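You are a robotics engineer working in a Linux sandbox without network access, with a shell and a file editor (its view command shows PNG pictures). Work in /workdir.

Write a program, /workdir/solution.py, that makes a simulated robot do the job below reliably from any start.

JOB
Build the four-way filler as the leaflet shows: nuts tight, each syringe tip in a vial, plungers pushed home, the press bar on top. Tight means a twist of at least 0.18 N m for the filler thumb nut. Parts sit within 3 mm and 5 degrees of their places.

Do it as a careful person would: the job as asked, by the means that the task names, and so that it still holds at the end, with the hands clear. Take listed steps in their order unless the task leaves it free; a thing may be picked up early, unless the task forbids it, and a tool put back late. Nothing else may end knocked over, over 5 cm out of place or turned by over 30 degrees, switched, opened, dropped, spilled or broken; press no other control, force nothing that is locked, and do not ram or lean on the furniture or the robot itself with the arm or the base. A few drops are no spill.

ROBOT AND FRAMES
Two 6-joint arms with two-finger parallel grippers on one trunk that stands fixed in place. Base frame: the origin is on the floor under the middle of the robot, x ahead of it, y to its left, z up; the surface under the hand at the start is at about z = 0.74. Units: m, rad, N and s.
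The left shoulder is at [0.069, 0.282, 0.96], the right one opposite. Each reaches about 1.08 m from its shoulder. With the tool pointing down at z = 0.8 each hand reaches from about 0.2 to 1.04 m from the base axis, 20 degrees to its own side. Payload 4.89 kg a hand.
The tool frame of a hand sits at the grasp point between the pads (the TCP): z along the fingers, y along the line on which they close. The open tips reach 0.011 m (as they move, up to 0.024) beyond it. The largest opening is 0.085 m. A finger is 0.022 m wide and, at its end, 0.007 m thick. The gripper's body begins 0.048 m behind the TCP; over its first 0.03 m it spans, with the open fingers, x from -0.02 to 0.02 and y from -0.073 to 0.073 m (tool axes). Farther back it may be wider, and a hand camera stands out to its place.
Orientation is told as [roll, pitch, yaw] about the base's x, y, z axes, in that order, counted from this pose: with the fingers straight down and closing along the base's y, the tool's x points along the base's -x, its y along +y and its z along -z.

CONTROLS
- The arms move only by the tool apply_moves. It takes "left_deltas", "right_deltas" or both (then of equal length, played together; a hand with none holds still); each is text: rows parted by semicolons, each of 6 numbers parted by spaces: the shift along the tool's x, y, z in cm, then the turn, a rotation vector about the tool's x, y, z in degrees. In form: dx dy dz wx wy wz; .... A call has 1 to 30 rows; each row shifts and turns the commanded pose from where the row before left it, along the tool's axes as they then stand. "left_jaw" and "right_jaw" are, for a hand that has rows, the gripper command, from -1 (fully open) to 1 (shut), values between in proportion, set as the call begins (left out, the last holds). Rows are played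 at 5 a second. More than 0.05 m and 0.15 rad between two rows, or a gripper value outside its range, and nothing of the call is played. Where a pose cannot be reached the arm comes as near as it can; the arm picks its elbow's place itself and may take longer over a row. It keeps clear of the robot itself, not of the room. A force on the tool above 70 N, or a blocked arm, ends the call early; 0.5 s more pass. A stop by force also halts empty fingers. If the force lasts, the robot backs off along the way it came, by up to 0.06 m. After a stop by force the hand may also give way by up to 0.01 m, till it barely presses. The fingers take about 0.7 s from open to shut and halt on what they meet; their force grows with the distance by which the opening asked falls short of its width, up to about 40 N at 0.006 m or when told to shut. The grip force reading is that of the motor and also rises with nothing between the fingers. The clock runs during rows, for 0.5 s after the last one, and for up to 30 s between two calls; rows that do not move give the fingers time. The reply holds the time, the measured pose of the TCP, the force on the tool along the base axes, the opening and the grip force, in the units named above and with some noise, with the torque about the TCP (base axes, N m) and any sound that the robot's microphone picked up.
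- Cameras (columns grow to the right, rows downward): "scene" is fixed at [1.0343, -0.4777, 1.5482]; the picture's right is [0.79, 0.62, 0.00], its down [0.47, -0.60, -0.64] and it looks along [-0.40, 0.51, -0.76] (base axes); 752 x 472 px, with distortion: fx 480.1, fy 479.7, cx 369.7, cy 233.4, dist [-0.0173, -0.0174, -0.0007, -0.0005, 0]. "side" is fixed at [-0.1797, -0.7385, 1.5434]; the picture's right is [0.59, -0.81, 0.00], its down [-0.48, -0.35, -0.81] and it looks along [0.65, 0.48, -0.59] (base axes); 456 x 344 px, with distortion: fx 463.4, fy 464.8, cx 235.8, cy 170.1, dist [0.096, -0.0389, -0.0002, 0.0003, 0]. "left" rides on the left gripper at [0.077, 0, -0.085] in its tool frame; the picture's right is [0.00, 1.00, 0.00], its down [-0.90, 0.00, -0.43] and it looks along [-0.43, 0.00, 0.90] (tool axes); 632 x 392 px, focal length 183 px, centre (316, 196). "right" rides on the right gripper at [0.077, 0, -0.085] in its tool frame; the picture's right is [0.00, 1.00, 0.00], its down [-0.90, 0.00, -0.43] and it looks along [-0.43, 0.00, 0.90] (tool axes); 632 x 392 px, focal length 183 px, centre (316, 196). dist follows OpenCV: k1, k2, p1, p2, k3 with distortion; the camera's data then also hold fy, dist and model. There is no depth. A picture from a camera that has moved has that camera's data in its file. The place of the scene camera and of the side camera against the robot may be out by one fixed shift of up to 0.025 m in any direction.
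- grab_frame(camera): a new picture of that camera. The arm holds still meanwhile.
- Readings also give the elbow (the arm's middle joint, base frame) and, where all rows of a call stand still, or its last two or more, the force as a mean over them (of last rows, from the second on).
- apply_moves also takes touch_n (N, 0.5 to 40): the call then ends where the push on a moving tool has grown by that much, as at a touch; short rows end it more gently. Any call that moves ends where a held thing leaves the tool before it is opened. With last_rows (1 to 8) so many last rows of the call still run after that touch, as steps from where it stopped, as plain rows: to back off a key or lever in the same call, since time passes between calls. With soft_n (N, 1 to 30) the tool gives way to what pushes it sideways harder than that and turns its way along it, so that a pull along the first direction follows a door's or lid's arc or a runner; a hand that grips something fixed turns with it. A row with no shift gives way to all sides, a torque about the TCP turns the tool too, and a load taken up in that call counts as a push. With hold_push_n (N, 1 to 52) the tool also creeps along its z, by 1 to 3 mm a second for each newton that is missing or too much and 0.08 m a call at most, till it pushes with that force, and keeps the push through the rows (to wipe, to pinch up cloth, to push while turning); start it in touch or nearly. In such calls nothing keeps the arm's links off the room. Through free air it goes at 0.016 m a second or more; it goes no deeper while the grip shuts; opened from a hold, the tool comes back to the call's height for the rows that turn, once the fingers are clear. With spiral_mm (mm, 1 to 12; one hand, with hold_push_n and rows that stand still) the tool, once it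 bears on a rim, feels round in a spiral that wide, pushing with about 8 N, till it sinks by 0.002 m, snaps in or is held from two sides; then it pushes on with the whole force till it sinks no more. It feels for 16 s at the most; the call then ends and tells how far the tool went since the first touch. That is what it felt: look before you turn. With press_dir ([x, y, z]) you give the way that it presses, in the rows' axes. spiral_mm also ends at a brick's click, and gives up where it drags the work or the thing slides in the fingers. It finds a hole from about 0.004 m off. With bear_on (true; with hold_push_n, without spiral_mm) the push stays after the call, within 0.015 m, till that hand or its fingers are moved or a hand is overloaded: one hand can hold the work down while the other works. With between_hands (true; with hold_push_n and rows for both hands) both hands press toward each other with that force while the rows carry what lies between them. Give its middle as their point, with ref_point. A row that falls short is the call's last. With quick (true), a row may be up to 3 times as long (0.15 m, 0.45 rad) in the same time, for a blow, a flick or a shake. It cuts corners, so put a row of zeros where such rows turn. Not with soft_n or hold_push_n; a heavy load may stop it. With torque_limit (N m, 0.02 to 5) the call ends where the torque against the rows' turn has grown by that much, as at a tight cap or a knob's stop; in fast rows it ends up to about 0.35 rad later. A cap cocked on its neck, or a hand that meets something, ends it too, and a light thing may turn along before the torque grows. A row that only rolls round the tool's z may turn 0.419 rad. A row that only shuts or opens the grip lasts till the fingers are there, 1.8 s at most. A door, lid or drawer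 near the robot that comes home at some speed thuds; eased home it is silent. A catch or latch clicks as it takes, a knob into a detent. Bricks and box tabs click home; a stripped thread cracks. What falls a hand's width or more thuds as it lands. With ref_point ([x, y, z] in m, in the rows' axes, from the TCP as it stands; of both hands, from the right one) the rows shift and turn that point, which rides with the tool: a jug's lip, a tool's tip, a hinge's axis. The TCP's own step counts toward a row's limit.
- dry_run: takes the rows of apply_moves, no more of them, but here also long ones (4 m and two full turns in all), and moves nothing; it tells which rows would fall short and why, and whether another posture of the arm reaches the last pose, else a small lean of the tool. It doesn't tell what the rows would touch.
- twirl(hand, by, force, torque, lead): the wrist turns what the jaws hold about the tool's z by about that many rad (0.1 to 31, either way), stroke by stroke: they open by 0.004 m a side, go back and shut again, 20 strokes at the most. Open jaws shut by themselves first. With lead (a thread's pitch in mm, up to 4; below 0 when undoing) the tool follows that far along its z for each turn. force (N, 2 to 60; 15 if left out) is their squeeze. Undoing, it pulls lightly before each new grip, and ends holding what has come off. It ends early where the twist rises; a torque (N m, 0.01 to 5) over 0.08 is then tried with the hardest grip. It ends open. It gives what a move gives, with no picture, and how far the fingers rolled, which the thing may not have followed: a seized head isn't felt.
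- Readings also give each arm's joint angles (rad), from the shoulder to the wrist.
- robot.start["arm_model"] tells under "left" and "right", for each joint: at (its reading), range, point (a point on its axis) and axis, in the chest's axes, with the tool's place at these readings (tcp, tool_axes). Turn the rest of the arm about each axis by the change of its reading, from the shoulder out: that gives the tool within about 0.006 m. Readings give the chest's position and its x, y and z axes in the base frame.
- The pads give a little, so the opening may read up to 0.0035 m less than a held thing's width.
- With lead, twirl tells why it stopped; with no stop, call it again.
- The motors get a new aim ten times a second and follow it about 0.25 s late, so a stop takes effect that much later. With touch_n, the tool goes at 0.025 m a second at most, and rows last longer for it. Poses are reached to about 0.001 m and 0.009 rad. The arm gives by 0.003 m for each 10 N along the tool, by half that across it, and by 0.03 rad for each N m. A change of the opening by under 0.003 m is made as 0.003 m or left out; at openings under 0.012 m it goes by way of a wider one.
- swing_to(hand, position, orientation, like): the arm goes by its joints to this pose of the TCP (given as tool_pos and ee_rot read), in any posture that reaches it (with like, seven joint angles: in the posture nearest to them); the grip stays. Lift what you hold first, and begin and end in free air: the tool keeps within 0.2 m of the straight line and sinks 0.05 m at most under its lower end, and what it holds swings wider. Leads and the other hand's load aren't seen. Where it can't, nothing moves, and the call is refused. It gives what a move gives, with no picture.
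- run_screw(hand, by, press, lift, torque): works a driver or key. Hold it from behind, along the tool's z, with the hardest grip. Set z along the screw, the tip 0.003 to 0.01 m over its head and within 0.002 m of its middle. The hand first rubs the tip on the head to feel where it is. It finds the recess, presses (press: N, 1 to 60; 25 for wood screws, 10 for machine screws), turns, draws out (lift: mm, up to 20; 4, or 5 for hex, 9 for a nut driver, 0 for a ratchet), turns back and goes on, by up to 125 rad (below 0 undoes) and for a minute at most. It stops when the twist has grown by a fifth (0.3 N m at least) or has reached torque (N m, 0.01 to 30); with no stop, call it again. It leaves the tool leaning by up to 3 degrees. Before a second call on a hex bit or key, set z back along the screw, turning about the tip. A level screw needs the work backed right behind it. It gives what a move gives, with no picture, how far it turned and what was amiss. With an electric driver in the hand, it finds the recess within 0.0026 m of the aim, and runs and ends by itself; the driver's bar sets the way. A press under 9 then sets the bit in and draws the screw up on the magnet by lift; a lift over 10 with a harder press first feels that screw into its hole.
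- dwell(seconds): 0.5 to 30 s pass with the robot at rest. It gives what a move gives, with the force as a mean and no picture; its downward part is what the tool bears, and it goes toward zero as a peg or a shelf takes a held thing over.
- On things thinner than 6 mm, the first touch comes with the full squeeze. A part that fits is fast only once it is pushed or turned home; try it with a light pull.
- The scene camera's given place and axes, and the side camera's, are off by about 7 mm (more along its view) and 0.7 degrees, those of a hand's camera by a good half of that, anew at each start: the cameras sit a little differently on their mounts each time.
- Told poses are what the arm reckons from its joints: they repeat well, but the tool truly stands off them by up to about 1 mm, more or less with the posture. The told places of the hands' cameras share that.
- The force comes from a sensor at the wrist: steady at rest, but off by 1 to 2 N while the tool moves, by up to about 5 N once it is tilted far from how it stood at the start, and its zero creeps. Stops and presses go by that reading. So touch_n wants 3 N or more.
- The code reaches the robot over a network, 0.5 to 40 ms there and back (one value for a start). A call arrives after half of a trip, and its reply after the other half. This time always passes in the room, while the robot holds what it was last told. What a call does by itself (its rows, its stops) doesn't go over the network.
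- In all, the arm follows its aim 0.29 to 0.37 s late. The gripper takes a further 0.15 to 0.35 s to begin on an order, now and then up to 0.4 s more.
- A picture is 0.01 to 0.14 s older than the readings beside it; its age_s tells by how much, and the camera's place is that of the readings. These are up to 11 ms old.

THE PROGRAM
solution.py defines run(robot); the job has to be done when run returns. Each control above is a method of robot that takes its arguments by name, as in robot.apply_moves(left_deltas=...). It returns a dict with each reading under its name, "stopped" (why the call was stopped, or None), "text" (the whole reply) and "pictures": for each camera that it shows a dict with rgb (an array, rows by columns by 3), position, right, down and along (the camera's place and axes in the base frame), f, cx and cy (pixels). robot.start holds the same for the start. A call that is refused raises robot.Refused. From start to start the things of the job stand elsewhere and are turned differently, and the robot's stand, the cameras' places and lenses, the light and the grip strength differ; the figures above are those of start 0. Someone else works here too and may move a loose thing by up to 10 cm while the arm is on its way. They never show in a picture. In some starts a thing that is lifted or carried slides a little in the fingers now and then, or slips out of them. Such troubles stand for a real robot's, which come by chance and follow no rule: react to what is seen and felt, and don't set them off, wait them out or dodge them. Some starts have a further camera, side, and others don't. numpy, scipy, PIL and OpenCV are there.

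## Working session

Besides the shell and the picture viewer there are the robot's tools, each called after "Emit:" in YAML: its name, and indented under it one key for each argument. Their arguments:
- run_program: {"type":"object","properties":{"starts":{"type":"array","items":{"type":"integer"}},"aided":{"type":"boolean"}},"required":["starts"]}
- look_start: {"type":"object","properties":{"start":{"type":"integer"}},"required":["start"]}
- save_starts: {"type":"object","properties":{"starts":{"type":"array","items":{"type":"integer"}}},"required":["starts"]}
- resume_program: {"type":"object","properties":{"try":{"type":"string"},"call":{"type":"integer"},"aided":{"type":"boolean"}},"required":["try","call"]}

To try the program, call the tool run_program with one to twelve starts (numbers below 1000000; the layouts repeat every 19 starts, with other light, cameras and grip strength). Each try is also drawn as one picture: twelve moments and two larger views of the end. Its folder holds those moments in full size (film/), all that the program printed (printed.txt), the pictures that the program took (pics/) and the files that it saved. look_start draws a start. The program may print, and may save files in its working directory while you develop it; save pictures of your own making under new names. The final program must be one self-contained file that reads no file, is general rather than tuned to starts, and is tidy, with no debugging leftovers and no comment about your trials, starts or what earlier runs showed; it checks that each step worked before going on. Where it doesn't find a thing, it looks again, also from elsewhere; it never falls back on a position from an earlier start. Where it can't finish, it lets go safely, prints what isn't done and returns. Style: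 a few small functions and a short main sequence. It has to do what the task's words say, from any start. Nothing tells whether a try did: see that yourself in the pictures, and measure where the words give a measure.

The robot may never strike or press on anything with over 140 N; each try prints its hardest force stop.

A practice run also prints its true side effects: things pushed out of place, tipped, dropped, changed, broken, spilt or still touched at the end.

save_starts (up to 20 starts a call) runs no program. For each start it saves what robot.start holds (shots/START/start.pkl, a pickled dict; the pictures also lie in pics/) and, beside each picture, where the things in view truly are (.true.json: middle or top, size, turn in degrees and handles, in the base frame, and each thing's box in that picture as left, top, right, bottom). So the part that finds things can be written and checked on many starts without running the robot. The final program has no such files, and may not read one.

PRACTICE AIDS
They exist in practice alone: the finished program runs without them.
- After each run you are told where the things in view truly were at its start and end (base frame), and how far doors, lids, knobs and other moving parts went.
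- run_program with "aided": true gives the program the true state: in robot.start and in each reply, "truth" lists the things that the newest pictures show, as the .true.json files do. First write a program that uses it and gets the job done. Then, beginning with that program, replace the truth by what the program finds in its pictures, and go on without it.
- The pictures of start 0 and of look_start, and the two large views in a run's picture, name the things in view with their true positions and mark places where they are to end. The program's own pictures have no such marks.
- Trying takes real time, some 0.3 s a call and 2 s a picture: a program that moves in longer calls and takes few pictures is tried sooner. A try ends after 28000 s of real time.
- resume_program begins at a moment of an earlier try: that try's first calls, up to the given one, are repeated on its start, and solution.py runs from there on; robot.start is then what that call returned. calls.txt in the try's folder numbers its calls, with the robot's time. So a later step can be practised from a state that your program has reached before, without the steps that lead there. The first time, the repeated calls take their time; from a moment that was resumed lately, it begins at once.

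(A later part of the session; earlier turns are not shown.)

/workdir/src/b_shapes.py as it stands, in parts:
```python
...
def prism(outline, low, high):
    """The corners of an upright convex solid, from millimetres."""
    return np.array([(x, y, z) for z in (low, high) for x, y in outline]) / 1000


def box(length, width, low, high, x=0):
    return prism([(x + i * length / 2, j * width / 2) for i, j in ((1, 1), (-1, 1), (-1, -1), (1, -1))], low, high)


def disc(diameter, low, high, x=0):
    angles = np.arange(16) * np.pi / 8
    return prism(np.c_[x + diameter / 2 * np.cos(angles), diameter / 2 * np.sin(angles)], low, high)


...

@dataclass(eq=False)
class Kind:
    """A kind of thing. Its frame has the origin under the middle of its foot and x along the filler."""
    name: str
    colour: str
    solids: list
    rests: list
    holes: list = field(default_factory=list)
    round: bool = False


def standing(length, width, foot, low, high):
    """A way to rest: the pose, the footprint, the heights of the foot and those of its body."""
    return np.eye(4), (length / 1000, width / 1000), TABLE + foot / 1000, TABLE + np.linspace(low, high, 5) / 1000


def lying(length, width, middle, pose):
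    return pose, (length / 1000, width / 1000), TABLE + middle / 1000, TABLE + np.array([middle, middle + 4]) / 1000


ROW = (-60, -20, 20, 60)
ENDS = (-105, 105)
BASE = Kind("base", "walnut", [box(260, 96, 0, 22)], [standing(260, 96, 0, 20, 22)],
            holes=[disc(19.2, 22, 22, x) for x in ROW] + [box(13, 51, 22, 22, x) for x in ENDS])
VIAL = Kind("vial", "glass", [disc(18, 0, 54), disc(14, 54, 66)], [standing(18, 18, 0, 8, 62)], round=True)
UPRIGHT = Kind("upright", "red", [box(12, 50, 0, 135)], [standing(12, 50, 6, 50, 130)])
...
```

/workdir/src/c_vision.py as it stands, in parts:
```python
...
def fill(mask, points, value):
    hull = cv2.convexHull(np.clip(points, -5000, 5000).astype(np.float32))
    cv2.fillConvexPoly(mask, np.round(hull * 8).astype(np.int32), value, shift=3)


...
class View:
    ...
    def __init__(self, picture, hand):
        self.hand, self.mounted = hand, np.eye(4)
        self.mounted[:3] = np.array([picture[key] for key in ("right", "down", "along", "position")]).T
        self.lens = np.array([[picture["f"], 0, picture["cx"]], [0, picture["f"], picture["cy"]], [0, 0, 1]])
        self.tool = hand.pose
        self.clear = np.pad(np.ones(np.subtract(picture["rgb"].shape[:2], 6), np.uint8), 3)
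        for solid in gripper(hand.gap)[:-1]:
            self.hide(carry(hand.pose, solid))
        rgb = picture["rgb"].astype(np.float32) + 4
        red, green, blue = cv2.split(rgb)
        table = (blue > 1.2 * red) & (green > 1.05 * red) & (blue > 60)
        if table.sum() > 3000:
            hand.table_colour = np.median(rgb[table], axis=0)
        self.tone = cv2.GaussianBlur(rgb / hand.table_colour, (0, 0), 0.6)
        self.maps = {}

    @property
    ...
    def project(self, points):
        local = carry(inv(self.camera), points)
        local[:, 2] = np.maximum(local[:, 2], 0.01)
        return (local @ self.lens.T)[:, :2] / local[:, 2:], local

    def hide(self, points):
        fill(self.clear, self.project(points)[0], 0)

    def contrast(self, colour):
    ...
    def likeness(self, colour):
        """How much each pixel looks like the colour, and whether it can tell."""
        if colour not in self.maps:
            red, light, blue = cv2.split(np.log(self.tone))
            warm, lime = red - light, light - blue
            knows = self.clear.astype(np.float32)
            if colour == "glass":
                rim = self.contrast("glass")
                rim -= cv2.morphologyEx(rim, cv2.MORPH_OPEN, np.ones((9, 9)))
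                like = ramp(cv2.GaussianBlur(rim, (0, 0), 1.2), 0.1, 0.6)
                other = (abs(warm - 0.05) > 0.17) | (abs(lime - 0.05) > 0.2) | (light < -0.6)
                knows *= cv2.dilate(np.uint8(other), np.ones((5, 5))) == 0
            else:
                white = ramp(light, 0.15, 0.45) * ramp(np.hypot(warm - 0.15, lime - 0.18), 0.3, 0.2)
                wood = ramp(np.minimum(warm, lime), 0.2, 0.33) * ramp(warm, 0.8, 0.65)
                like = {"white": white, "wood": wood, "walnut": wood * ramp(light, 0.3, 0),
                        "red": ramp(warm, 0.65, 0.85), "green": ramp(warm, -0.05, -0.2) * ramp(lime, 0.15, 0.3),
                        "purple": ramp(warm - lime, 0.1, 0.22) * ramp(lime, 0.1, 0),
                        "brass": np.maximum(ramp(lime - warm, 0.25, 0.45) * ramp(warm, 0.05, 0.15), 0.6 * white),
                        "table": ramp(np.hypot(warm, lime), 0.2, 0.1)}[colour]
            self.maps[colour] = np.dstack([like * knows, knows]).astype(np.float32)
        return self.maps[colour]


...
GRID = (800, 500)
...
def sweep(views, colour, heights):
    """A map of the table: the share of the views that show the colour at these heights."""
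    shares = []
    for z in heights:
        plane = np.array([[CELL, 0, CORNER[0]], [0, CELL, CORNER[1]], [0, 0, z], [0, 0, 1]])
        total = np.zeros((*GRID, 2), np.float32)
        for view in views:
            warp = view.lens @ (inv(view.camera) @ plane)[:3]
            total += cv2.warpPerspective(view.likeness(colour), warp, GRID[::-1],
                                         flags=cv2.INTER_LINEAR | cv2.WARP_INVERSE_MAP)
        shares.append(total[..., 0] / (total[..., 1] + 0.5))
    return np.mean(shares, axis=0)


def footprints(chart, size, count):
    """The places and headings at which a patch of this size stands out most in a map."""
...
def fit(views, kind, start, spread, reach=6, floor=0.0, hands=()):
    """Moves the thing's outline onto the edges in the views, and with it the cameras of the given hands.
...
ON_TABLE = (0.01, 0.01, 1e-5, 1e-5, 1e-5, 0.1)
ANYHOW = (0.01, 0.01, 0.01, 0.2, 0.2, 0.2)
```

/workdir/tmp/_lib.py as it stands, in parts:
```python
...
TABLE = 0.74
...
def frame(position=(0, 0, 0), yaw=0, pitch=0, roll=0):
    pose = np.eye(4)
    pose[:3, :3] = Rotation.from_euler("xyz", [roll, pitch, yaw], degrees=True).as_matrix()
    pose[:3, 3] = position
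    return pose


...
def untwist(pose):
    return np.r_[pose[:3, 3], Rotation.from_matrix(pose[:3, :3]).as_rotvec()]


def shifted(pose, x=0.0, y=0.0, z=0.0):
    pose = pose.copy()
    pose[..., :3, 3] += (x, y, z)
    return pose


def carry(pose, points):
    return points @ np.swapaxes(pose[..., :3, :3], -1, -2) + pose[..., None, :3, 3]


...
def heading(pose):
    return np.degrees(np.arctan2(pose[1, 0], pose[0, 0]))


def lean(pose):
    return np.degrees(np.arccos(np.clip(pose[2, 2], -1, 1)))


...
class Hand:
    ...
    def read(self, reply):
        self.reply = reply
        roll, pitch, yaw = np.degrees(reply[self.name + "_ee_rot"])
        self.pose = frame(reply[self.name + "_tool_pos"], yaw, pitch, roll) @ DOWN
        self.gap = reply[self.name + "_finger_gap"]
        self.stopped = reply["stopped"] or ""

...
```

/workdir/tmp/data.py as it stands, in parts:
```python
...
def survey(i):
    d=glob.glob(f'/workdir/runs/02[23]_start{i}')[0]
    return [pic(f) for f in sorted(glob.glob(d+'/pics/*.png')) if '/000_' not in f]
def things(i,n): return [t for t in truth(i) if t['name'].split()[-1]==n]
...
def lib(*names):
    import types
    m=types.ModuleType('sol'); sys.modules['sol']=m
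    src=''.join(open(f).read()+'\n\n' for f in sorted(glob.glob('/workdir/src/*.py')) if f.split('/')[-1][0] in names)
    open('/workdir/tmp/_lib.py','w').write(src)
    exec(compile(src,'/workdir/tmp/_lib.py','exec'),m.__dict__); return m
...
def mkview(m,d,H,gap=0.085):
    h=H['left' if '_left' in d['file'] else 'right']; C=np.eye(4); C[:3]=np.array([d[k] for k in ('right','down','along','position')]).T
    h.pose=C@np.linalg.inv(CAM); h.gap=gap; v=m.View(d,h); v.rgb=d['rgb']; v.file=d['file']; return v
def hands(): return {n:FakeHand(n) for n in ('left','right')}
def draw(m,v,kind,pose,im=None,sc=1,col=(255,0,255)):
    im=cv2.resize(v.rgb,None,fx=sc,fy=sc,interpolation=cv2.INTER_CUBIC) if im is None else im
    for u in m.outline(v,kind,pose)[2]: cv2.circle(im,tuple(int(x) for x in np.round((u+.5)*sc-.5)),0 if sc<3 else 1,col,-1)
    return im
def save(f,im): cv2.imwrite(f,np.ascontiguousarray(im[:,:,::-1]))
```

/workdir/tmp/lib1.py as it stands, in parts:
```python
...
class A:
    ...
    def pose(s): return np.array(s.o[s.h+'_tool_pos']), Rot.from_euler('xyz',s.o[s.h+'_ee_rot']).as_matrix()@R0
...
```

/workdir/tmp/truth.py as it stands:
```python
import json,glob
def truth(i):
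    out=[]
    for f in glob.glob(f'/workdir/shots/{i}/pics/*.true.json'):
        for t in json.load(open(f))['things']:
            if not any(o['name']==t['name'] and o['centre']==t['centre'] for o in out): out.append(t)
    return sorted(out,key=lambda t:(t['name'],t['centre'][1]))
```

View /workdir/tmp/a.png

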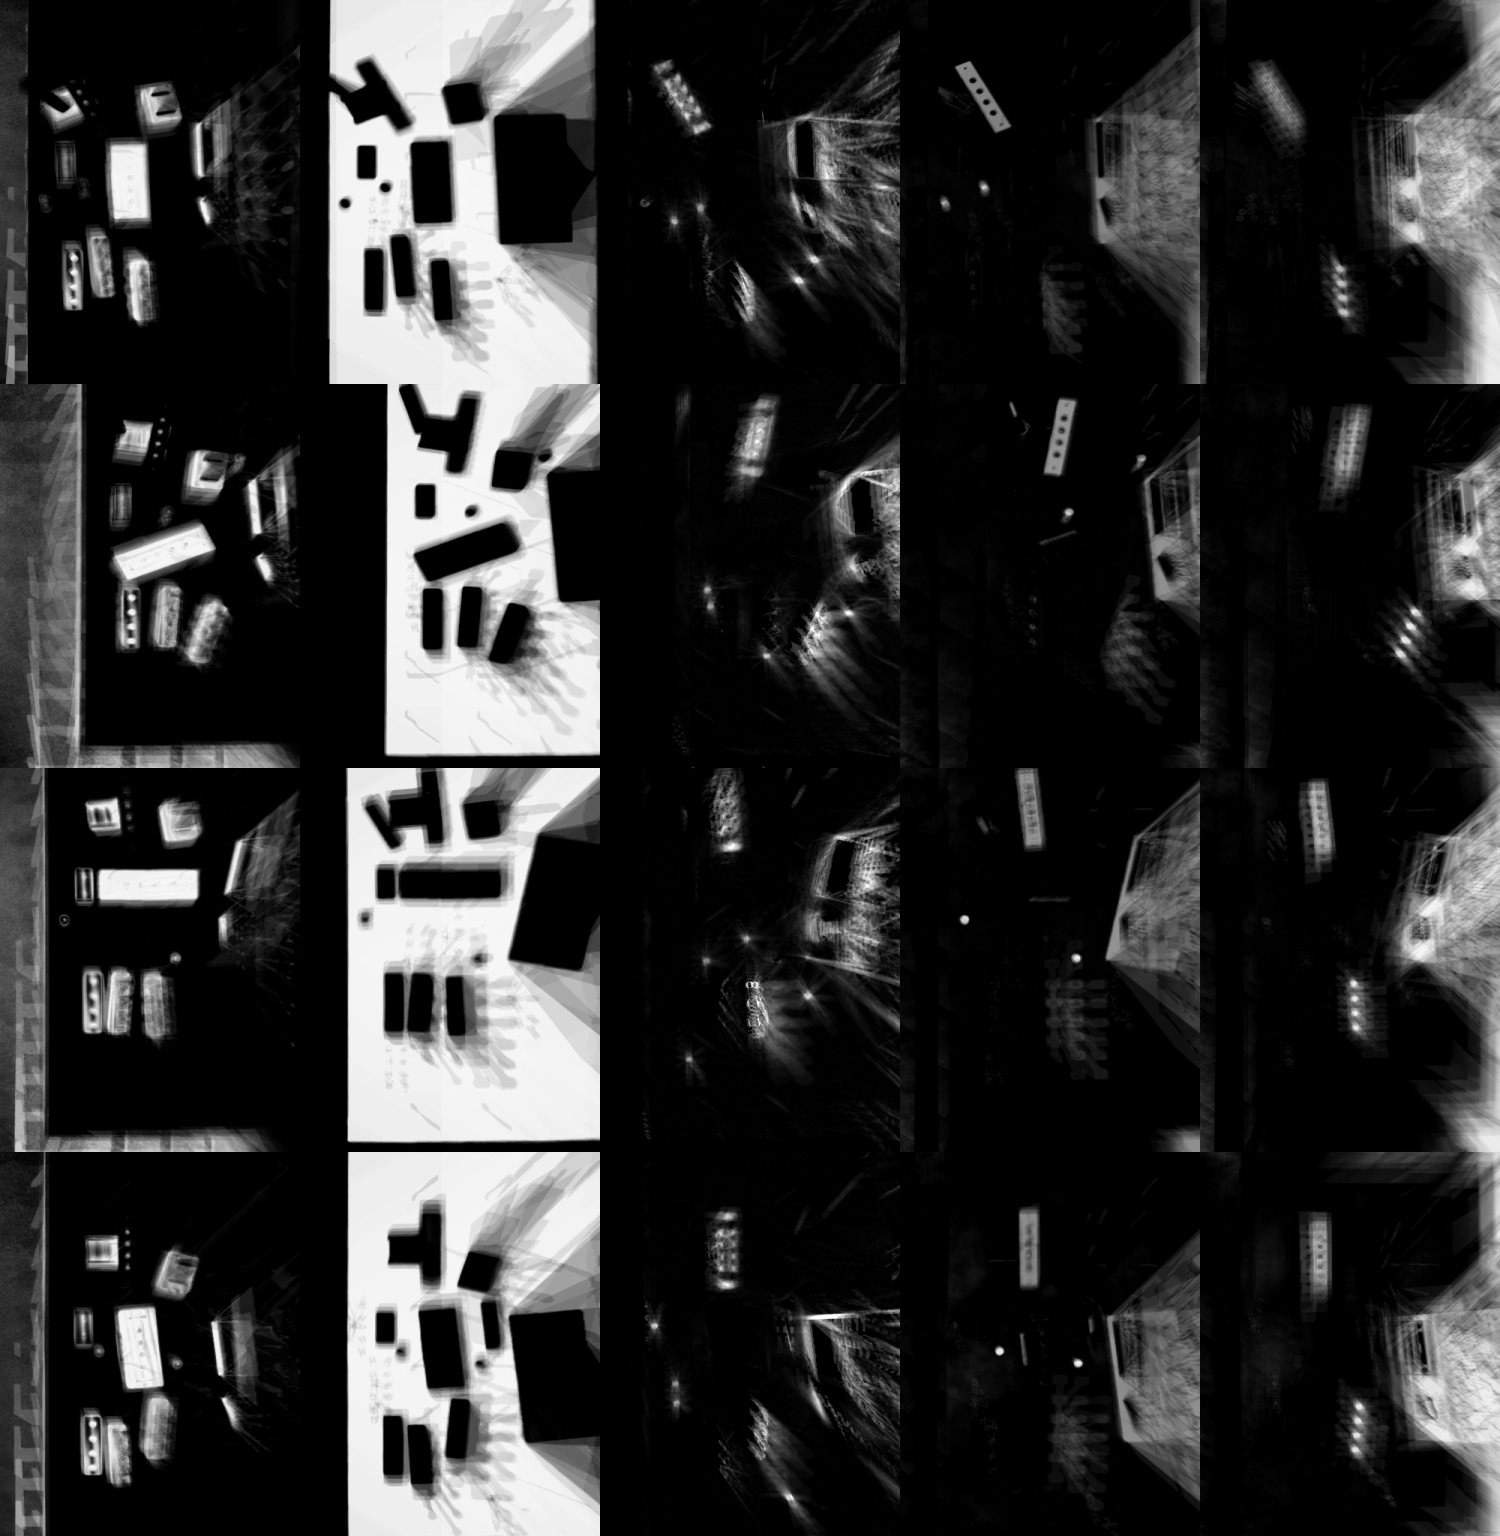

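```bash
cd /workdir
python3 - <<'E'
s=open('src/b_shapes.py').read()
s=s[:s.index('@dataclass(eq=False)')]+'''@dataclass(eq=False)
class Kind:
    """A kind of thing. Its frame has the origin under the middle of its foot and x along the filler."""
    name: str
    colour: str
    solids: list
    shelf: float = 0.0                          # height over the table at which it stands when supplied
    falls: tuple = ()                           # (pitch, roll) of the other ways in which it can lie
    holes: list = field(default_factory=list)
    mark: tuple = None                          # colour and points of what tells its top


ROW = (-60, -20, 20, 60)
ENDS = (-105, 105)
LEAFLET = Kind("leaflet", "white", [prism([(0, 0), (165, 255), (167, 255), (2, 0)], -214, 214)[:, [0, 2, 1]]])
BASE = Kind("base", "walnut", [box(260, 96, 0, 22)],
            holes=[disc(19.2, 22, 22, x) for x in ROW] + [box(13, 51, 22, 22, x) for x in ENDS])
VIAL = Kind("vial", "glass", [disc(18, 0, 54), disc(14, 54, 66)], falls=((90, 0),), mark=("glass", disc(10, 56, 64)))
UPRIGHT = Kind("upright", "red", [box(12, 50, 0, 135)], 0.006, ((90, 0), (0, 90)), mark=("white", disc(1, 142, 152)))
PLATE = Kind("plate", "white", [box(244, 44, 0, 8)], 0.016, ((0, 90),), holes=[disc(15.5, 8, 8, x) for x in ROW])
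NUT = Kind("nut", "brass", [disc(26, 8, 16), disc(14, 0, 8)], falls=((90, 0), (180, 0)))
BARREL = Kind("barrel", "white", [disc(14, 10, 84), box(21, 29, 84, 86), disc(4, 0, 10)], 0.006, ((90, 0), (0, 90)))
PLUNGER = Kind("plunger", "purple", [disc(10, 8, 87), disc(18, 87, 89.5)], 0.006, ((90, 0),))
BAR = Kind("bar", "green", [box(156, 30, 0, 18)], 0.008, ((0, 90), (0, 180)), mark=("white", box(30, 1, 18, 18)))
'''
open('src/b_shapes.py','w').write(s)
s=open('src/c_vision.py').read()
s=s.replace("""        self.maps = {}
""","""        self.maps, self.known = {}, np.zeros_like(self.clear)
""").replace("""    def hide(self, points):
        fill(self.clear, self.project(points)[0], 0)
""","""    def cover(self, kind, pose):
        \"\"\"Leaves a thing that is accounted for out of further searches.\"\"\"
        for solid in kind.solids:
            pixels, local = self.project(carry(pose, solid))
            if local[:, 2].max() > 0.02:
                fill(self.known, pixels, 1)
""").replace("self.hide(carry(hand.pose, solid))","fill(self.clear, self.project(carry(hand.pose, solid))[0], 0)")
s=s.replace("""        return self.maps[colour]
""","""        return self.maps[colour] * (1 - cv2.dilate(self.known, np.ones((7, 7))))[..., None]
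""")
s=s.replace("""    shares = []
    for z in heights:""","""    shares, pictures = [], [view.likeness(colour) for view in views]
    for z in heights:""").replace("""        for view in views:
            warp =""","""        for view, picture in zip(views, pictures):
            warp =""").replace("""cv2.warpPerspective(view.likeness(colour), warp, GRID[::-1],
                                         flags""","""cv2.warpPerspective(picture, warp, GRID[::-1], flags""")
s+='''

def best_views(views, pose, count=7):
    """The views that show a place from nearest."""
    def distance(view):
        pixels, local = view.project(pose[None, :3, 3])
        column, row = np.clip(pixels[0], 0, np.array(view.clear.shape[::-1]) - 1).astype(int)
        return norm(local) + 1 - view.clear[row, column]
    return sorted(views, key=distance)[:count]


def find_leaflet(views):
    _, middle, yaw = footprints(1 - sweep(views, "table", [TABLE]), (0.2, 0.43), 1)[0]
    start = frame((*middle, TABLE), (yaw + 90) % 180 - 90) @ frame((-0.1, 0, 0))
    return fit(views, LEAFLET, start, (0.03, 0.02, 1e-5, 1e-5, 1e-5, 0.1), reach=14)[0]
'''
open('src/c_vision.py','w').write(s)
E
cat > tmp/t1.py <<'E'
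import sys,time; sys.path.insert(0,'tmp')
from data import *
m=lib('a','b','c'); ims=[]
import pickle
out={}
for i in range(19):
    H=hands(); V=[mkview(m,d,H) for d in survey(i)]; t0=time.time()
    L=m.find_leaflet(V)
    for v in V: v.cover(m.LEAFLET,L)
    pk=m.footprints(m.sweep(V,'walnut',[.761]),(.26,.096),3)
    B,s=m.fit(V,m.BASE,m.frame((*pk[0][1],.74),pk[0][2]),m.ON_TABLE,reach=8)
    B,s2=m.fit(V,m.BASE,B,m.ON_TABLE,reach=6,hands=list(H.values()))
    t=things(i,'base')[0]
    L2,s3=m.fit(V,m.LEAFLET,L,m.ANYHOW)
    print(i,'leaf',L[:2,3],round(m.heading(L)),'free',m.untwist(np.linalg.inv(L)@L2)[[2,4]],'pk',np.round([p[0] for p in pk],2),'base err',(B[:2,3]-t['centre'][:2])*1000,round((m.heading(B)-t['yaw']+90)%180-90,1),round(s,2),round(s2,2),round(time.time()-t0,1))
    out[i]=(L,B,H['left'].eye,H['right'].eye)
    if i in(0,3,5,13,14,16): v=V[8 if i!=5 else 17]; ims.append(draw(m,v,m.BASE,B,draw(m,v,m.LEAFLET,L)))
pickle.dump(out,open('tmp/lb.pkl','wb'))
save('tmp/a.png',np.vstack([np.hstack(ims[k:k+2]) for k in (0,2,4)]))
E
python3 tmp/t1.py
```

```text
0 leaf [ 0.914 -0.724] -89 free [0.001 0.   ] pk [0.69 0.36 0.24] base err [-3.69  -1.568] -0.3 0.35 0.81 1.9
1 leaf [ 0.978 -0.101] 0 free [ 0.002 -0.051] pk [0.7  0.38 0.35] base err [ 4.053 -1.268] 0.1 0.36 0.81 1.7
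2 leaf [ 0.874 -0.03 ] -1 free [ 0.002 -0.05 ] pk [0.77 0.32 0.31] base err [-1.558  2.028] -0.3 0.49 0.8 1.6
3 leaf [ 0.2 -0.8] 0 free [0. 0.] pk [0.82 0.29 0.28] base err [-0.246 -1.14 ] -0.2 0.36 0.8 1.5
4 leaf [1.226 0.42 ] 1 free [-0.001  0.011] pk [0.72 0.3  0.28] base err [-0.808 -5.836] 0.2 0.51 0.85 1.7
5 leaf [ 1.053 -0.13 ] -4 free [ 0.001 -0.051] pk [0.65 0.34 0.3 ] base err [0.223 1.886] 0.4 0.47 0.79 1.7
6 leaf [0.801 0.924] -95 free [-0.004  0.028] pk [0.63 0.38 0.32] base err [ 2.477 -1.005] 0.4 0.38 0.81 1.6
7 leaf [0.955 0.956] -90 free [0.   0.06] pk [0.76 0.33 0.28] base err [-1.003 -0.51 ] 0.3 0.7 0.83 1.6
8 leaf [0.783 0.927] -83 free [0.008 0.023] pk [0.62 0.38 0.36] base err [3.161 1.378] 0.5 0.27 0.8 1.6
9 leaf [0.821 0.019] 5 free [ 0.002 -0.05 ] pk [0.75 0.3  0.27] base err [2.147 1.231] 0.3 0.58 0.85 1.6
10 leaf [ 0.999 -0.085] -6 free [ 0.003 -0.053] pk [0.75 0.37 0.36] base err [ 3.939 -3.066] 0.0 0.62 0.79 1.8
11 leaf [ 0.954 -0.028] 3 free [ 0.001 -0.052] pk [0.76 0.29 0.29] base err [-2.471  0.648] -0.1 0.53 0.85 1.9
12 leaf [ 1.047 -0.118] -3 free [ 0.001 -0.049] pk [0.65 0.41 0.31] base err [3.055 1.644] 0.4 0.32 0.82 1.9
13 leaf [ 0.967 -0.209] 11 free [ 0.003 -0.049] pk [0.73 0.57 0.53] base err [ 0.911 -0.676] 0.1 0.36 0.78 1.8
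14 leaf [ 0.904 -0.118] -8 free [ 0.001 -0.061] pk [0.76 0.3  0.29] base err [ 0.14  -5.011] 0.3 0.43 0.82 1.7
15 leaf [ 1.228 -0.795] 0 free [0.001 0.031] pk [0.76 0.28 0.28] base err [-4.565 -1.503] -0.3 0.54 0.71 1.8
16 leaf [ 0.808 -0.707] -90 free [-0.001 -0.065] pk [0.73 0.36 0.32] base err [-0.276 -4.197] -0.4 0.65 0.92 2.1
17 leaf [0.702 0.911] -90 free [-0.029 -0.069] pk [0.75 0.32 0.32] base err [-0.608  0.634] -0.3 0.56 0.81 2.0
18 leaf [0.696 0.916] -90 free [ 0.004 -0.024] pk [0.68 0.34 0.31] base err [ 0.711 -1.486] 0.4 0.44 0.79 2.0
```

View /workdir/tmp/a.png

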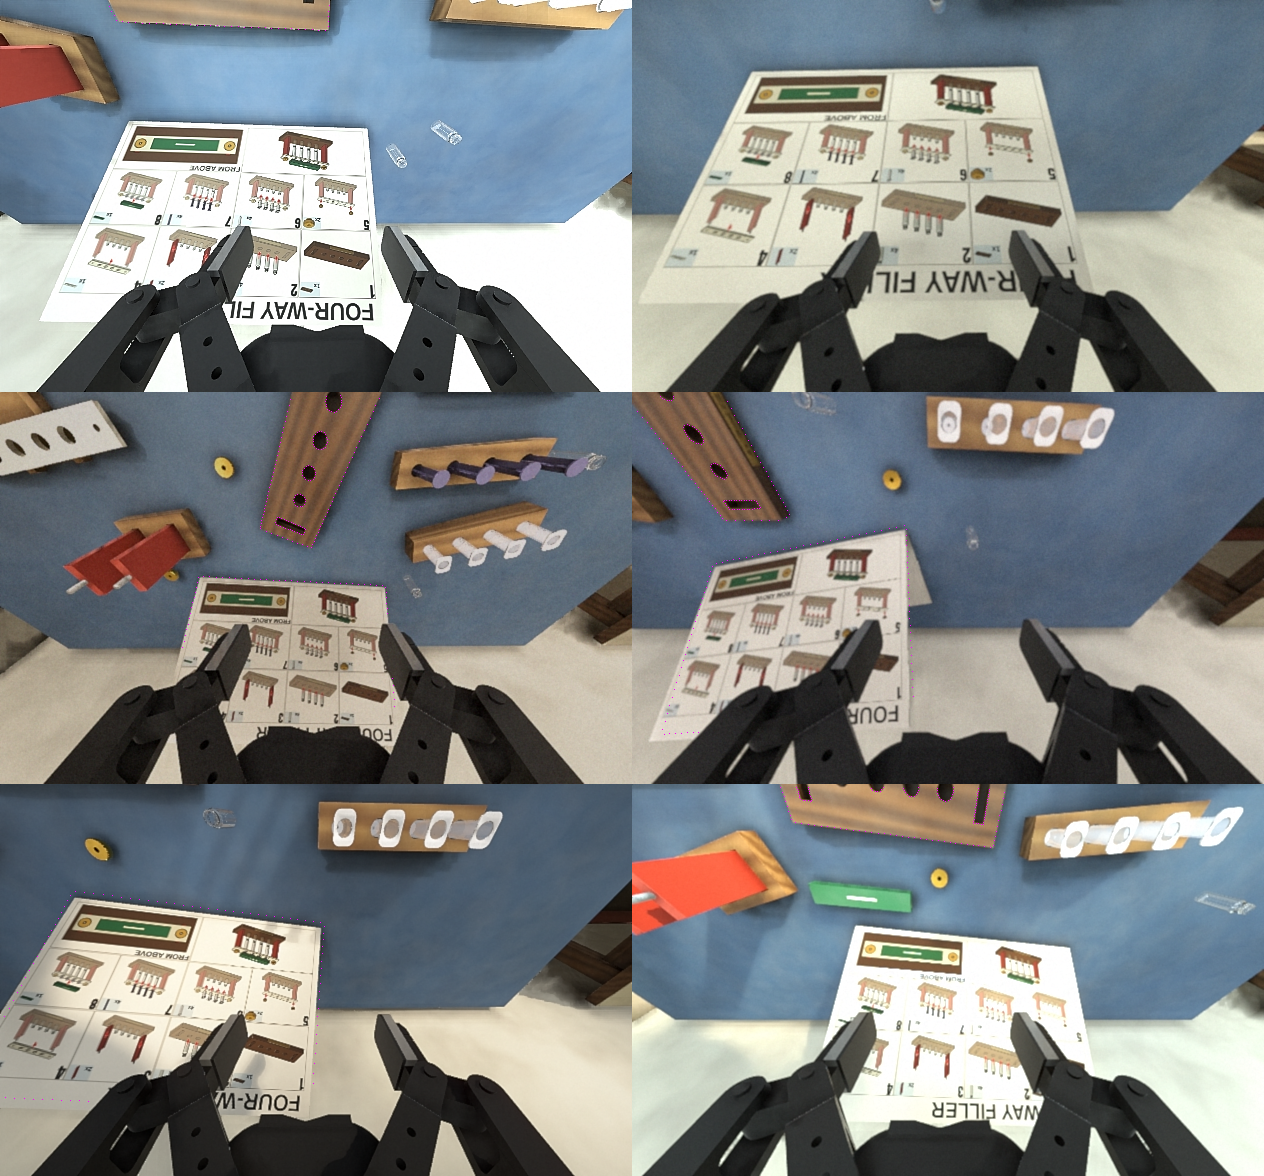

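```bash
cd /workdir; python3 - <<'E'
s=open('src/b_shapes.py').read()
s=s.replace("[(0, 0), (165, 255), (167, 255), (2, 0)], -214, 214","[(0, 2), (152, 266), (154, 266), (2, 2)], -214, 214")
open('src/b_shapes.py','w').write(s)
s=open('src/c_vision.py').read()
s=s[:s.index('def find_leaflet')]+'''def find_table(views):
    """Maps of the table's top and of the part of it that is bare."""
    bare = sweep(views, "table", [TABLE])
    top = np.zeros(GRID, np.uint8)
    fill(top, np.argwhere(cv2.erode(np.uint8(bare > 0.5), np.ones((5, 5))))[:, ::-1], 1)
    return top, bare


def find_leaflet(views, top, bare):
    _, middle, yaw = footprints(top * (1 - bare), (0.22, 0.43), 1)[0]
    start = frame((*middle, TABLE), (yaw + 90) % 180 - 90) @ frame((-0.11, 0, 0))
    return fit(views, LEAFLET, start, (0.03, 0.02, 1e-5, 1e-5, 1e-5, 0.1), reach=14)[0]


def marked(views, kind, pose):
    """How plainly the mark of a thing's top shows where this pose has it."""
    if kind.mark is None:
        return 0.0
    colour, points = kind.mark
    total = np.zeros(2)
    for view in views:
        pixels = np.float32(view.project(carry(pose, points))[0])
        total += cv2.remap(view.likeness(colour), pixels[:, :1], pixels[:, 1:], cv2.INTER_LINEAR).mean((0, 1))
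    return total[0] / (total[1] + 0.5)


def refine(views, kind, start, reach=5):
    """Fits a thing that stands in its rack or on the table, or lies anyhow; returns its pose and a score."""
    views = best_views(views, start)
    if kind is BASE or kind in (VIAL, UPRIGHT, BARREL, PLUNGER) and lean(start) < 1:
        pose, support = fit(views, kind, start, ON_TABLE, reach, floor=TABLE + 5 * kind.shelf)
    else:
        pose, support = fit(views, kind, start, ANYHOW, reach)
    return pose, support + 0.3 * marked(views, kind, pose)


def search(views, kind, count, fallen=False):
    """Candidates (score, pose) for things of a kind, the likeliest first."""
    found = []
    for (pitch, roll), floor in product(kind.falls, (0, 0.02)) if fallen else [((0, 0), kind.shelf)]:
        rest = frame(pitch=pitch, roll=roll)
        corners = carry(rest, np.vstack(kind.solids))
        low, high = corners.min(0), corners.max(0)
        rest = shifted(rest, *-(low + high)[:2] / 2, -low[2])
        size = np.ptp(carry(rest, kind.solids[0]), axis=0)[:2].round(4)
        chart = sweep(views, kind.colour, TABLE + floor + np.linspace(0.4, 1, 4) * (high - low)[2])
        for strength, middle, yaw in footprints(chart, size, count + 3):
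            turns = (0, 180) if fallen else (0, 45, 90, 135) if kind is BARREL else (0,)
            tries = [refine(views, kind, frame((*middle, TABLE + floor), yaw + turn) @ rest) for turn in turns]
            pose, score = max(tries, key=lambda one: one[1])
            found.append((score, strength, pose))
    return sorted(found, key=lambda one: -one[0] - one[1])
'''
open('src/c_vision.py','w').write(s)
E
cat > tmp/t2.py <<'E'
import sys,time; sys.path.insert(0,'tmp')
from data import *
m=lib('a','b','c'); cv2.setNumThreads(1)
def one(i):
    H=hands(); V=[mkview(m,d,H) for d in survey(i)]; t0=time.time()
    top,bare=m.find_table(V); L=m.find_leaflet(V,top,bare)
    for v in V: v.cover(m.LEAFLET,L)
    B=m.search(V,m.BASE,0)[0][2]
    B,s2=m.fit(V,m.BASE,B,m.ON_TABLE,reach=6,hands=list(H.values()))
    off=B[:2,3]-things(i,'base')[0]['centre'][:2]
    o=f'{i} leaf {L[:2,3]} {m.heading(L):.0f} '
    for k,n in ((m.PLATE,1),(m.BAR,1),(m.UPRIGHT,2),(m.PLUNGER,4),(m.BARREL,4),(m.NUT,2),(m.VIAL,4)):
        C=m.search(V,k,n); T=[np.array(t['centre'][:2]) for t in things(i,k.name)]
        if k is m.PLUNGER:
            a=np.radians(things(i,'plunger')[0]['yaw']); T=[T[0]+j*.048*np.array([np.cos(a),np.sin(a)]) for j in range(4)]
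        e=[min(np.linalg.norm(c[2][:2,3]-off-t) for t in T)*1000 for c in C]
        o+=f'| {k.name[:4]} {max(e[:n]):.0f}mm {min(c[0] for c in C[:n]):.2f},{min(c[1] for c in C[:n]):.2f}'+(f' >{C[n][0]:.2f},{C[n][1]:.2f}' if len(C)>n else '')
        for c in C[:n]:
            for v in V: v.cover(k,c[2])
    return o+f' {time.time()-t0:.0f}s'
from multiprocessing import Pool
with Pool(2) as p:
    for o in p.imap(one,range(19)): print(o.replace('0.','.'))
E
OMP_NUM_THREADS=1 python3 tmp/t2.py
```

```text
0 leaf [ .903 -.041] -2 | plat 1mm .93,.67 >.47,.46| bar 3mm 1.18,.57 >.16,.13| upri 2mm .96,.40 >.13,.14| plun 3mm .24,.58 >.17,.05| barr 1mm .64,.41 >.13,.24| nut 3mm .79,.46 >.16,.23| vial 2mm .91,.30 >.20,.12 11s
1 leaf [ .981 -.101] 1 | plat 1mm .87,.80 >.24,.30| bar 0mm 1.20,.67 >.22,.12| upri 0mm 1.05,.35 >1.05,.12| plun 4mm .20,.56 >.07,.08| barr 1mm .67,.46 >.17,.27| nut 2mm .92,.54 >.14,.22| vial 1mm .81,.22 >.19,.13 11s
2 leaf [ .874 -.028] -1 | plat 1mm .94,.83 >.11,.26| bar 6mm .54,.66 >.11,.08| upri 1mm .98,.41 >.13,.10| plun 2mm .23,.60 >.21,.06| barr 1mm .56,.49 >.17,.25| nut 3mm .82,.55 >.19,.23| vial 1mm .79,.29 >.28,.12 10s
3 leaf [.82  .005] 0 | plat 0mm .93,.80 >.19,.28| bar 1mm 1.13,.64| upri 0mm .89,.37 >.90,.13| plun 5mm .21,.49 >.13,.07| barr 2mm .62,.48 >.23,.14| nut 4mm .80,.50 >.17,.20| vial 3mm .60,.20 >.19,.15 10s
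4 leaf [ .966 -.124] -5 | plat 1mm .96,.79 >.16,.22| bar 1mm 1.23,.69 >.22,.13| upri 1mm .93,.37 >.92,.12| plun 3mm .27,.54 >.15,.09| barr 1mm .57,.49 >.17,.25| nut 3mm .87,.50 >.14,.21| vial 1mm .84,.30 >.30,.21 9s
5 leaf [ 1.053 -.129] -5 | plat 1mm .93,.74 >.53,.53| bar 2mm 1.22,.59 >.16,.12| upri 1mm .97,.33 >.33,.35| plun 4mm .21,.56 >.10,.07| barr 1mm .76,.53 >.23,.21| nut 1mm .79,.54 >.16,.21| vial 2mm .79,.28 >.22,.11 9s
6 leaf [ 1.    -.032] 1 | plat 1mm .89,.80 >.27,.33| bar 0mm 1.21,.70 >.11,.12| upri 1mm 1.03,.33 >.34,.28| plun 2mm .22,.57 >.06,.08| barr 1mm .66,.46 >.16,.18| nut 2mm .92,.53 >.12,.23| vial 1mm .89,.34 >.43,.17 9s
7 leaf [ .903 -.001] 5 | plat 1mm .97,.80 >.14,.27| bar 1mm 1.26,.71 >.20,.12| upri 0mm 1.01,.38 >.19,.10| plun 3mm .25,.56 >.16,.17| barr 1mm .60,.51 >.19,.23| nut 4mm .77,.51 >.23,.21| vial 1mm .75,.24 >.25,.12 9s
8 leaf [ 1.019 -.052] -0 | plat 1mm .91,.69 >.40,.49| bar 2mm .55,.68 >.12,.09| upri 0mm .99,.38 >.20,.10| plun 3mm .20,.60 >.04,.10| barr 1mm .71,.47 >.22,.18| nut 2mm .61,.34 >.33,.20| vial 1mm .76,.19 >.31,.15 9s
9 leaf [.821 .018] 4 | plat 1mm .91,.81 >.12,.26| bar 1mm 1.09,.71 >.09,.11| upri 1mm 1.12,.38 >.34,.09| plun 2mm .24,.57 >.10,.06| barr 1mm .68,.42 >.13,.19| nut 3mm .76,.54 >.17,.21| vial 1mm .89,.32 >.20,.11 9s
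10 leaf [ 1.034 -.095] 3 | plat 0mm .82,.81 >.21,.30| bar 2mm 1.20,.62 >.19,.13| upri 2mm .97,.36 >.25,.11| plun 4mm .22,.55 >.07,.09| barr 2mm .66,.45 >.22,.28| nut 4mm .87,.60 >.21,.33| vial 2mm .76,.24 >.27,.18 9s
11 leaf [ .956 -.029] 2 | plat 0mm .90,.80 >.16,.24| bar 2mm 1.14,.67 >.08,.11| upri 1mm 1.04,.38 >.28,.33| plun 2mm .21,.52 >.23,.21| barr 1mm .57,.45 >.16,.22| nut 3mm .72,.56 >.21,.21| vial 1mm .85,.33 >.98,.11 9s
12 leaf [ 1.052 -.118] -3 | plat 0mm .91,.80 >.18,.26| bar 1mm 1.18,.61 >.11,.12| upri 1mm .95,.37 >.37,.29| plun 4mm .20,.52 >.13,.07| barr 1mm .77,.55 >.14,.31| nut 2mm .82,.52 >.26,.24| vial 2mm .76,.27 >.12,.10 9s
13 leaf [ .967 -.209] 10 | plat 1mm .92,.79 >.48,.54| bar 1mm 1.20,.61| upri 0mm 1.04,.37 >.21,.14| plun 4mm .20,.52 >.20,.16| barr 2mm .54,.46 >.11,.16| nut 2mm .89,.56 >.24,.16| vial 1mm .67,.23 >.15,.13 9s
14 leaf [ .908 -.114] -7 | plat 0mm .89,.79 >.13,.32| bar 2mm 1.07,.71 >.15,.11| upri 1mm .92,.39 >.95,.11| plun 3mm .30,.56 >.12,.05| barr 2mm .47,.48 >.16,.29| nut 3mm .77,.59 >.18,.25| vial 2mm .68,.33 >.35,.19 8s
15 leaf [.971 .029] -16 | plat 1mm .84,.79 >.12,.29| bar 1mm 1.12,.64 >.15,.11| upri 1mm .87,.39 >.16,.12| plun 4mm .26,.53 >.09,.10| barr 1mm .52,.48 >.17,.17| nut 3mm .79,.55 >.17,.23| vial 1mm .66,.26 >.20,.14 8s
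16 leaf [.957 .116] -6 | plat 1mm .95,.75 >.36,.40| bar 1mm 1.23,.51 >.12,.14| upri 1mm 1.03,.37 >1.02,.12| plun 3mm .19,.54 >.25,.13| barr 1mm .62,.49 >.29,.25| nut 3mm .87,.53 >.18,.21| vial 2mm .80,.23 >.29,.12 9s
17 leaf [ .9   -.041] -3 | plat 1mm .87,.82 >.15,.25| bar 1mm 1.22,.57| upri 1mm .93,.37 >.08,.10| plun 3mm .21,.57 >.07,.05| barr 1mm .59,.47 >.20,.19| nut 2mm .86,.55 >.21,.25| vial 1mm .74,.33 >.29,.13 8s
18 leaf [.858 .008] 5 | plat 1mm .89,.80 >.13,.23| bar 0mm 1.11,.65| upri 1mm .96,.39 >.33,.08| plun 3mm .24,.53 >.27,.10| barr 2mm .46,.47 >.17,.25| nut 3mm .75,.52 >.19,.23| vial 1mm .81,.27 >.39,.11 8s
```

```bash
cd /workdir; ls; ls src tmp; cat src/a_motion.py
```

```text
pics
runs
shots
solution.py
src
start0
tmp
src:
a_motion.py
b_shapes.py
c_vision.py

tmp:
_lib.py
a.png
b.png
cal0.py
data.py
eye0_left.npy
eye0_right.npy
lb.pkl
lib0.py
lib1.py
m.py
sc0.png
sc12.png
sc16.png
sc4.png
sc8.png
t1.py
t2.py
truth.py
vis0.py
"""Builds the four-way filler.

The hand cameras find the parts, a planner picks a hand and a grasp for each,
and every part is felt into its seat and checked before the next one is fetched.
Lengths are in metres, angles in degrees, poses are 4 x 4 matrices in the base frame.
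"""
from dataclasses import dataclass, field
from itertools import product

import cv2
import numpy as np
from numpy.linalg import inv, norm
from scipy import ndimage
from scipy.spatial.transform import Rotation

TABLE = 0.74
DOWN = np.diag([-1.0, 1.0, -1.0, 1.0])


class Setback(Exception):
    """A step did not work out."""


# ------------------------------------------------------------------ poses

def frame(position=(0, 0, 0), yaw=0, pitch=0, roll=0):
    pose = np.eye(4)
    pose[:3, :3] = Rotation.from_euler("xyz", [roll, pitch, yaw], degrees=True).as_matrix()
    pose[:3, 3] = position
    return pose


def twist(step):
    """The pose made of a shift and a rotation vector (rad)."""
    pose = np.eye(4)
    pose[:3, :3] = cv2.Rodrigues(np.array(step[3:], float))[0]
    pose[:3, 3] = step[:3]
    return pose


def untwist(pose):
    return np.r_[pose[:3, 3], Rotation.from_matrix(pose[:3, :3]).as_rotvec()]


def shifted(pose, x=0.0, y=0.0, z=0.0):
    pose = pose.copy()
    pose[..., :3, 3] += (x, y, z)
    return pose


def carry(pose, points):
    return points @ np.swapaxes(pose[..., :3, :3], -1, -2) + pose[..., None, :3, 3]


def unit(vectors):
    return vectors / np.maximum(norm(vectors, axis=-1, keepdims=True), 1e-12)


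def heading(pose):
    return np.degrees(np.arctan2(pose[1, 0], pose[0, 0]))


def lean(pose):
    return np.degrees(np.arccos(np.clip(pose[2, 2], -1, 1)))


def apart(a, b):
    return norm(a[:2, 3] - b[:2, 3])


# ------------------------------------------------------------------ arms

def posture(side, tools):
    """For tool poses: the arm's spare reach, the wrist's roll (rad) and points in its links."""
    along = tools[..., :3, 2]
    shoulder = np.array([0.06, 0.42 * side, 0.96])
    wrist = tools[..., :3, 3] - 0.242 * along
    x, y = np.moveaxis((wrist - shoulder)[..., :2], -1, 0)
    swing = np.arctan2(y, x) + side * np.arcsin(0.134 / np.maximum(np.hypot(x, y), 0.135))
    across = np.stack([-np.sin(swing), np.cos(swing), 0 * swing], -1)
    out = unit(np.cross(along, across))
    knuckle = wrist - 0.1 * out
    forearm = knuckle + side * 0.134 * across
    span = norm(forearm - shoulder, axis=-1, keepdims=True)
    ray = (forearm - shoulder) / span
    rise = np.sqrt(np.maximum(0.409 ** 2 - span ** 2 / 4, 0))
    elbow = (forearm + shoulder) / 2 + rise * np.cross(ray, across)
    camera_side = tools[..., :3, 0]
    roll = np.arctan2((camera_side * np.cross(along, out)).sum(-1), -(camera_side * out).sum(-1))
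    links = [wrist, knuckle, (knuckle + forearm) / 2]
    links += [forearm + share * (elbow - forearm) for share in (0, 0.15, 0.3, 0.5)]
    return np.minimum(0.808 - span[..., 0], span[..., 0] - 0.2), roll, np.stack(links, -2)


def in_reach(side, tools):
    spare, roll, _ = posture(side, tools)
    return (spare > 0) & (abs(roll) < 2.95)


def between(side, start, goal, step):
    """Tool poses on the straight way to the goal; the wrist stays off its stop."""
    roll = posture(side, start)[1] - posture(side, goal)[1]
    rest = untwist(goal @ twist([0, 0, 0, 0, 0, -roll]) @ inv(start))[3:]
    way = goal[:3, 3] - start[:3, 3]
    count = int(np.ceil(max(norm(way) / step, (abs(roll) + norm(rest)) / 0.13, 1) - 1e-6))
    shares = np.arange(1, count + 1)[:, None] / count
    poses = np.tile(np.eye(4), (count, 1, 1))
    poses[:, :3, :3] = (Rotation.from_rotvec(shares * rest).as_matrix() @ start[:3, :3]
                        @ Rotation.from_rotvec(shares * [0, 0, roll]).as_matrix())
    poses[:, :3, 3] = start[:3, 3] + shares * way
    return poses


class Hand:
    """One arm with its gripper and camera."""

    def __init__(self, robot, name):
        self.robot, self.name = robot, name
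        self.side = 1 if name == "left" else -1
        self.eye = np.eye(4)
        self.opening = 0.085
        self.read(robot.start)
        self.aim = self.pose

    def read(self, reply):
        self.reply = reply
        roll, pitch, yaw = np.degrees(reply[self.name + "_ee_rot"])
        self.pose = frame(reply[self.name + "_tool_pos"], yaw, pitch, roll) @ DOWN
        self.gap = reply[self.name + "_finger_gap"]
        self.stopped = reply["stopped"] or ""

    def play(self, poses, **options):
        """Runs through tool poses; tells whether nothing stopped the hand."""
        for first in range(0, len(poses), 30):
            chain = [self.aim, *poses[first:first + 30]]
            steps = [untwist(inv(a) @ b) for a, b in zip(chain, chain[1:])]
            rows = ";".join(" ".join(f"{v:.4f}" for v in np.r_[100 * s[:3], np.degrees(s[3:])])
                            for s in steps)
            jaw = float(np.clip(1 - self.opening / 0.0425, -1, 1))
            self.read(self.robot.apply_moves(**{self.name + "_deltas": rows, self.name + "_jaw": jaw},
                                             **options))
            miss = untwist(inv(chain[-1]) @ self.pose)
            settled = not self.stopped and norm(miss[:3]) < 0.003 and norm(miss[3:]) < 0.03
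            self.aim = chain[-1] @ twist(0.25 * miss) if settled else self.pose
            if self.stopped:
                return False
        return True

    def move(self, goal, step=0.03, **options):
        return self.play(between(self.side, self.aim, goal, step), **options)

    def set_jaws(self, opening):
        self.opening = opening
        self.play([self.aim] * 2)
```

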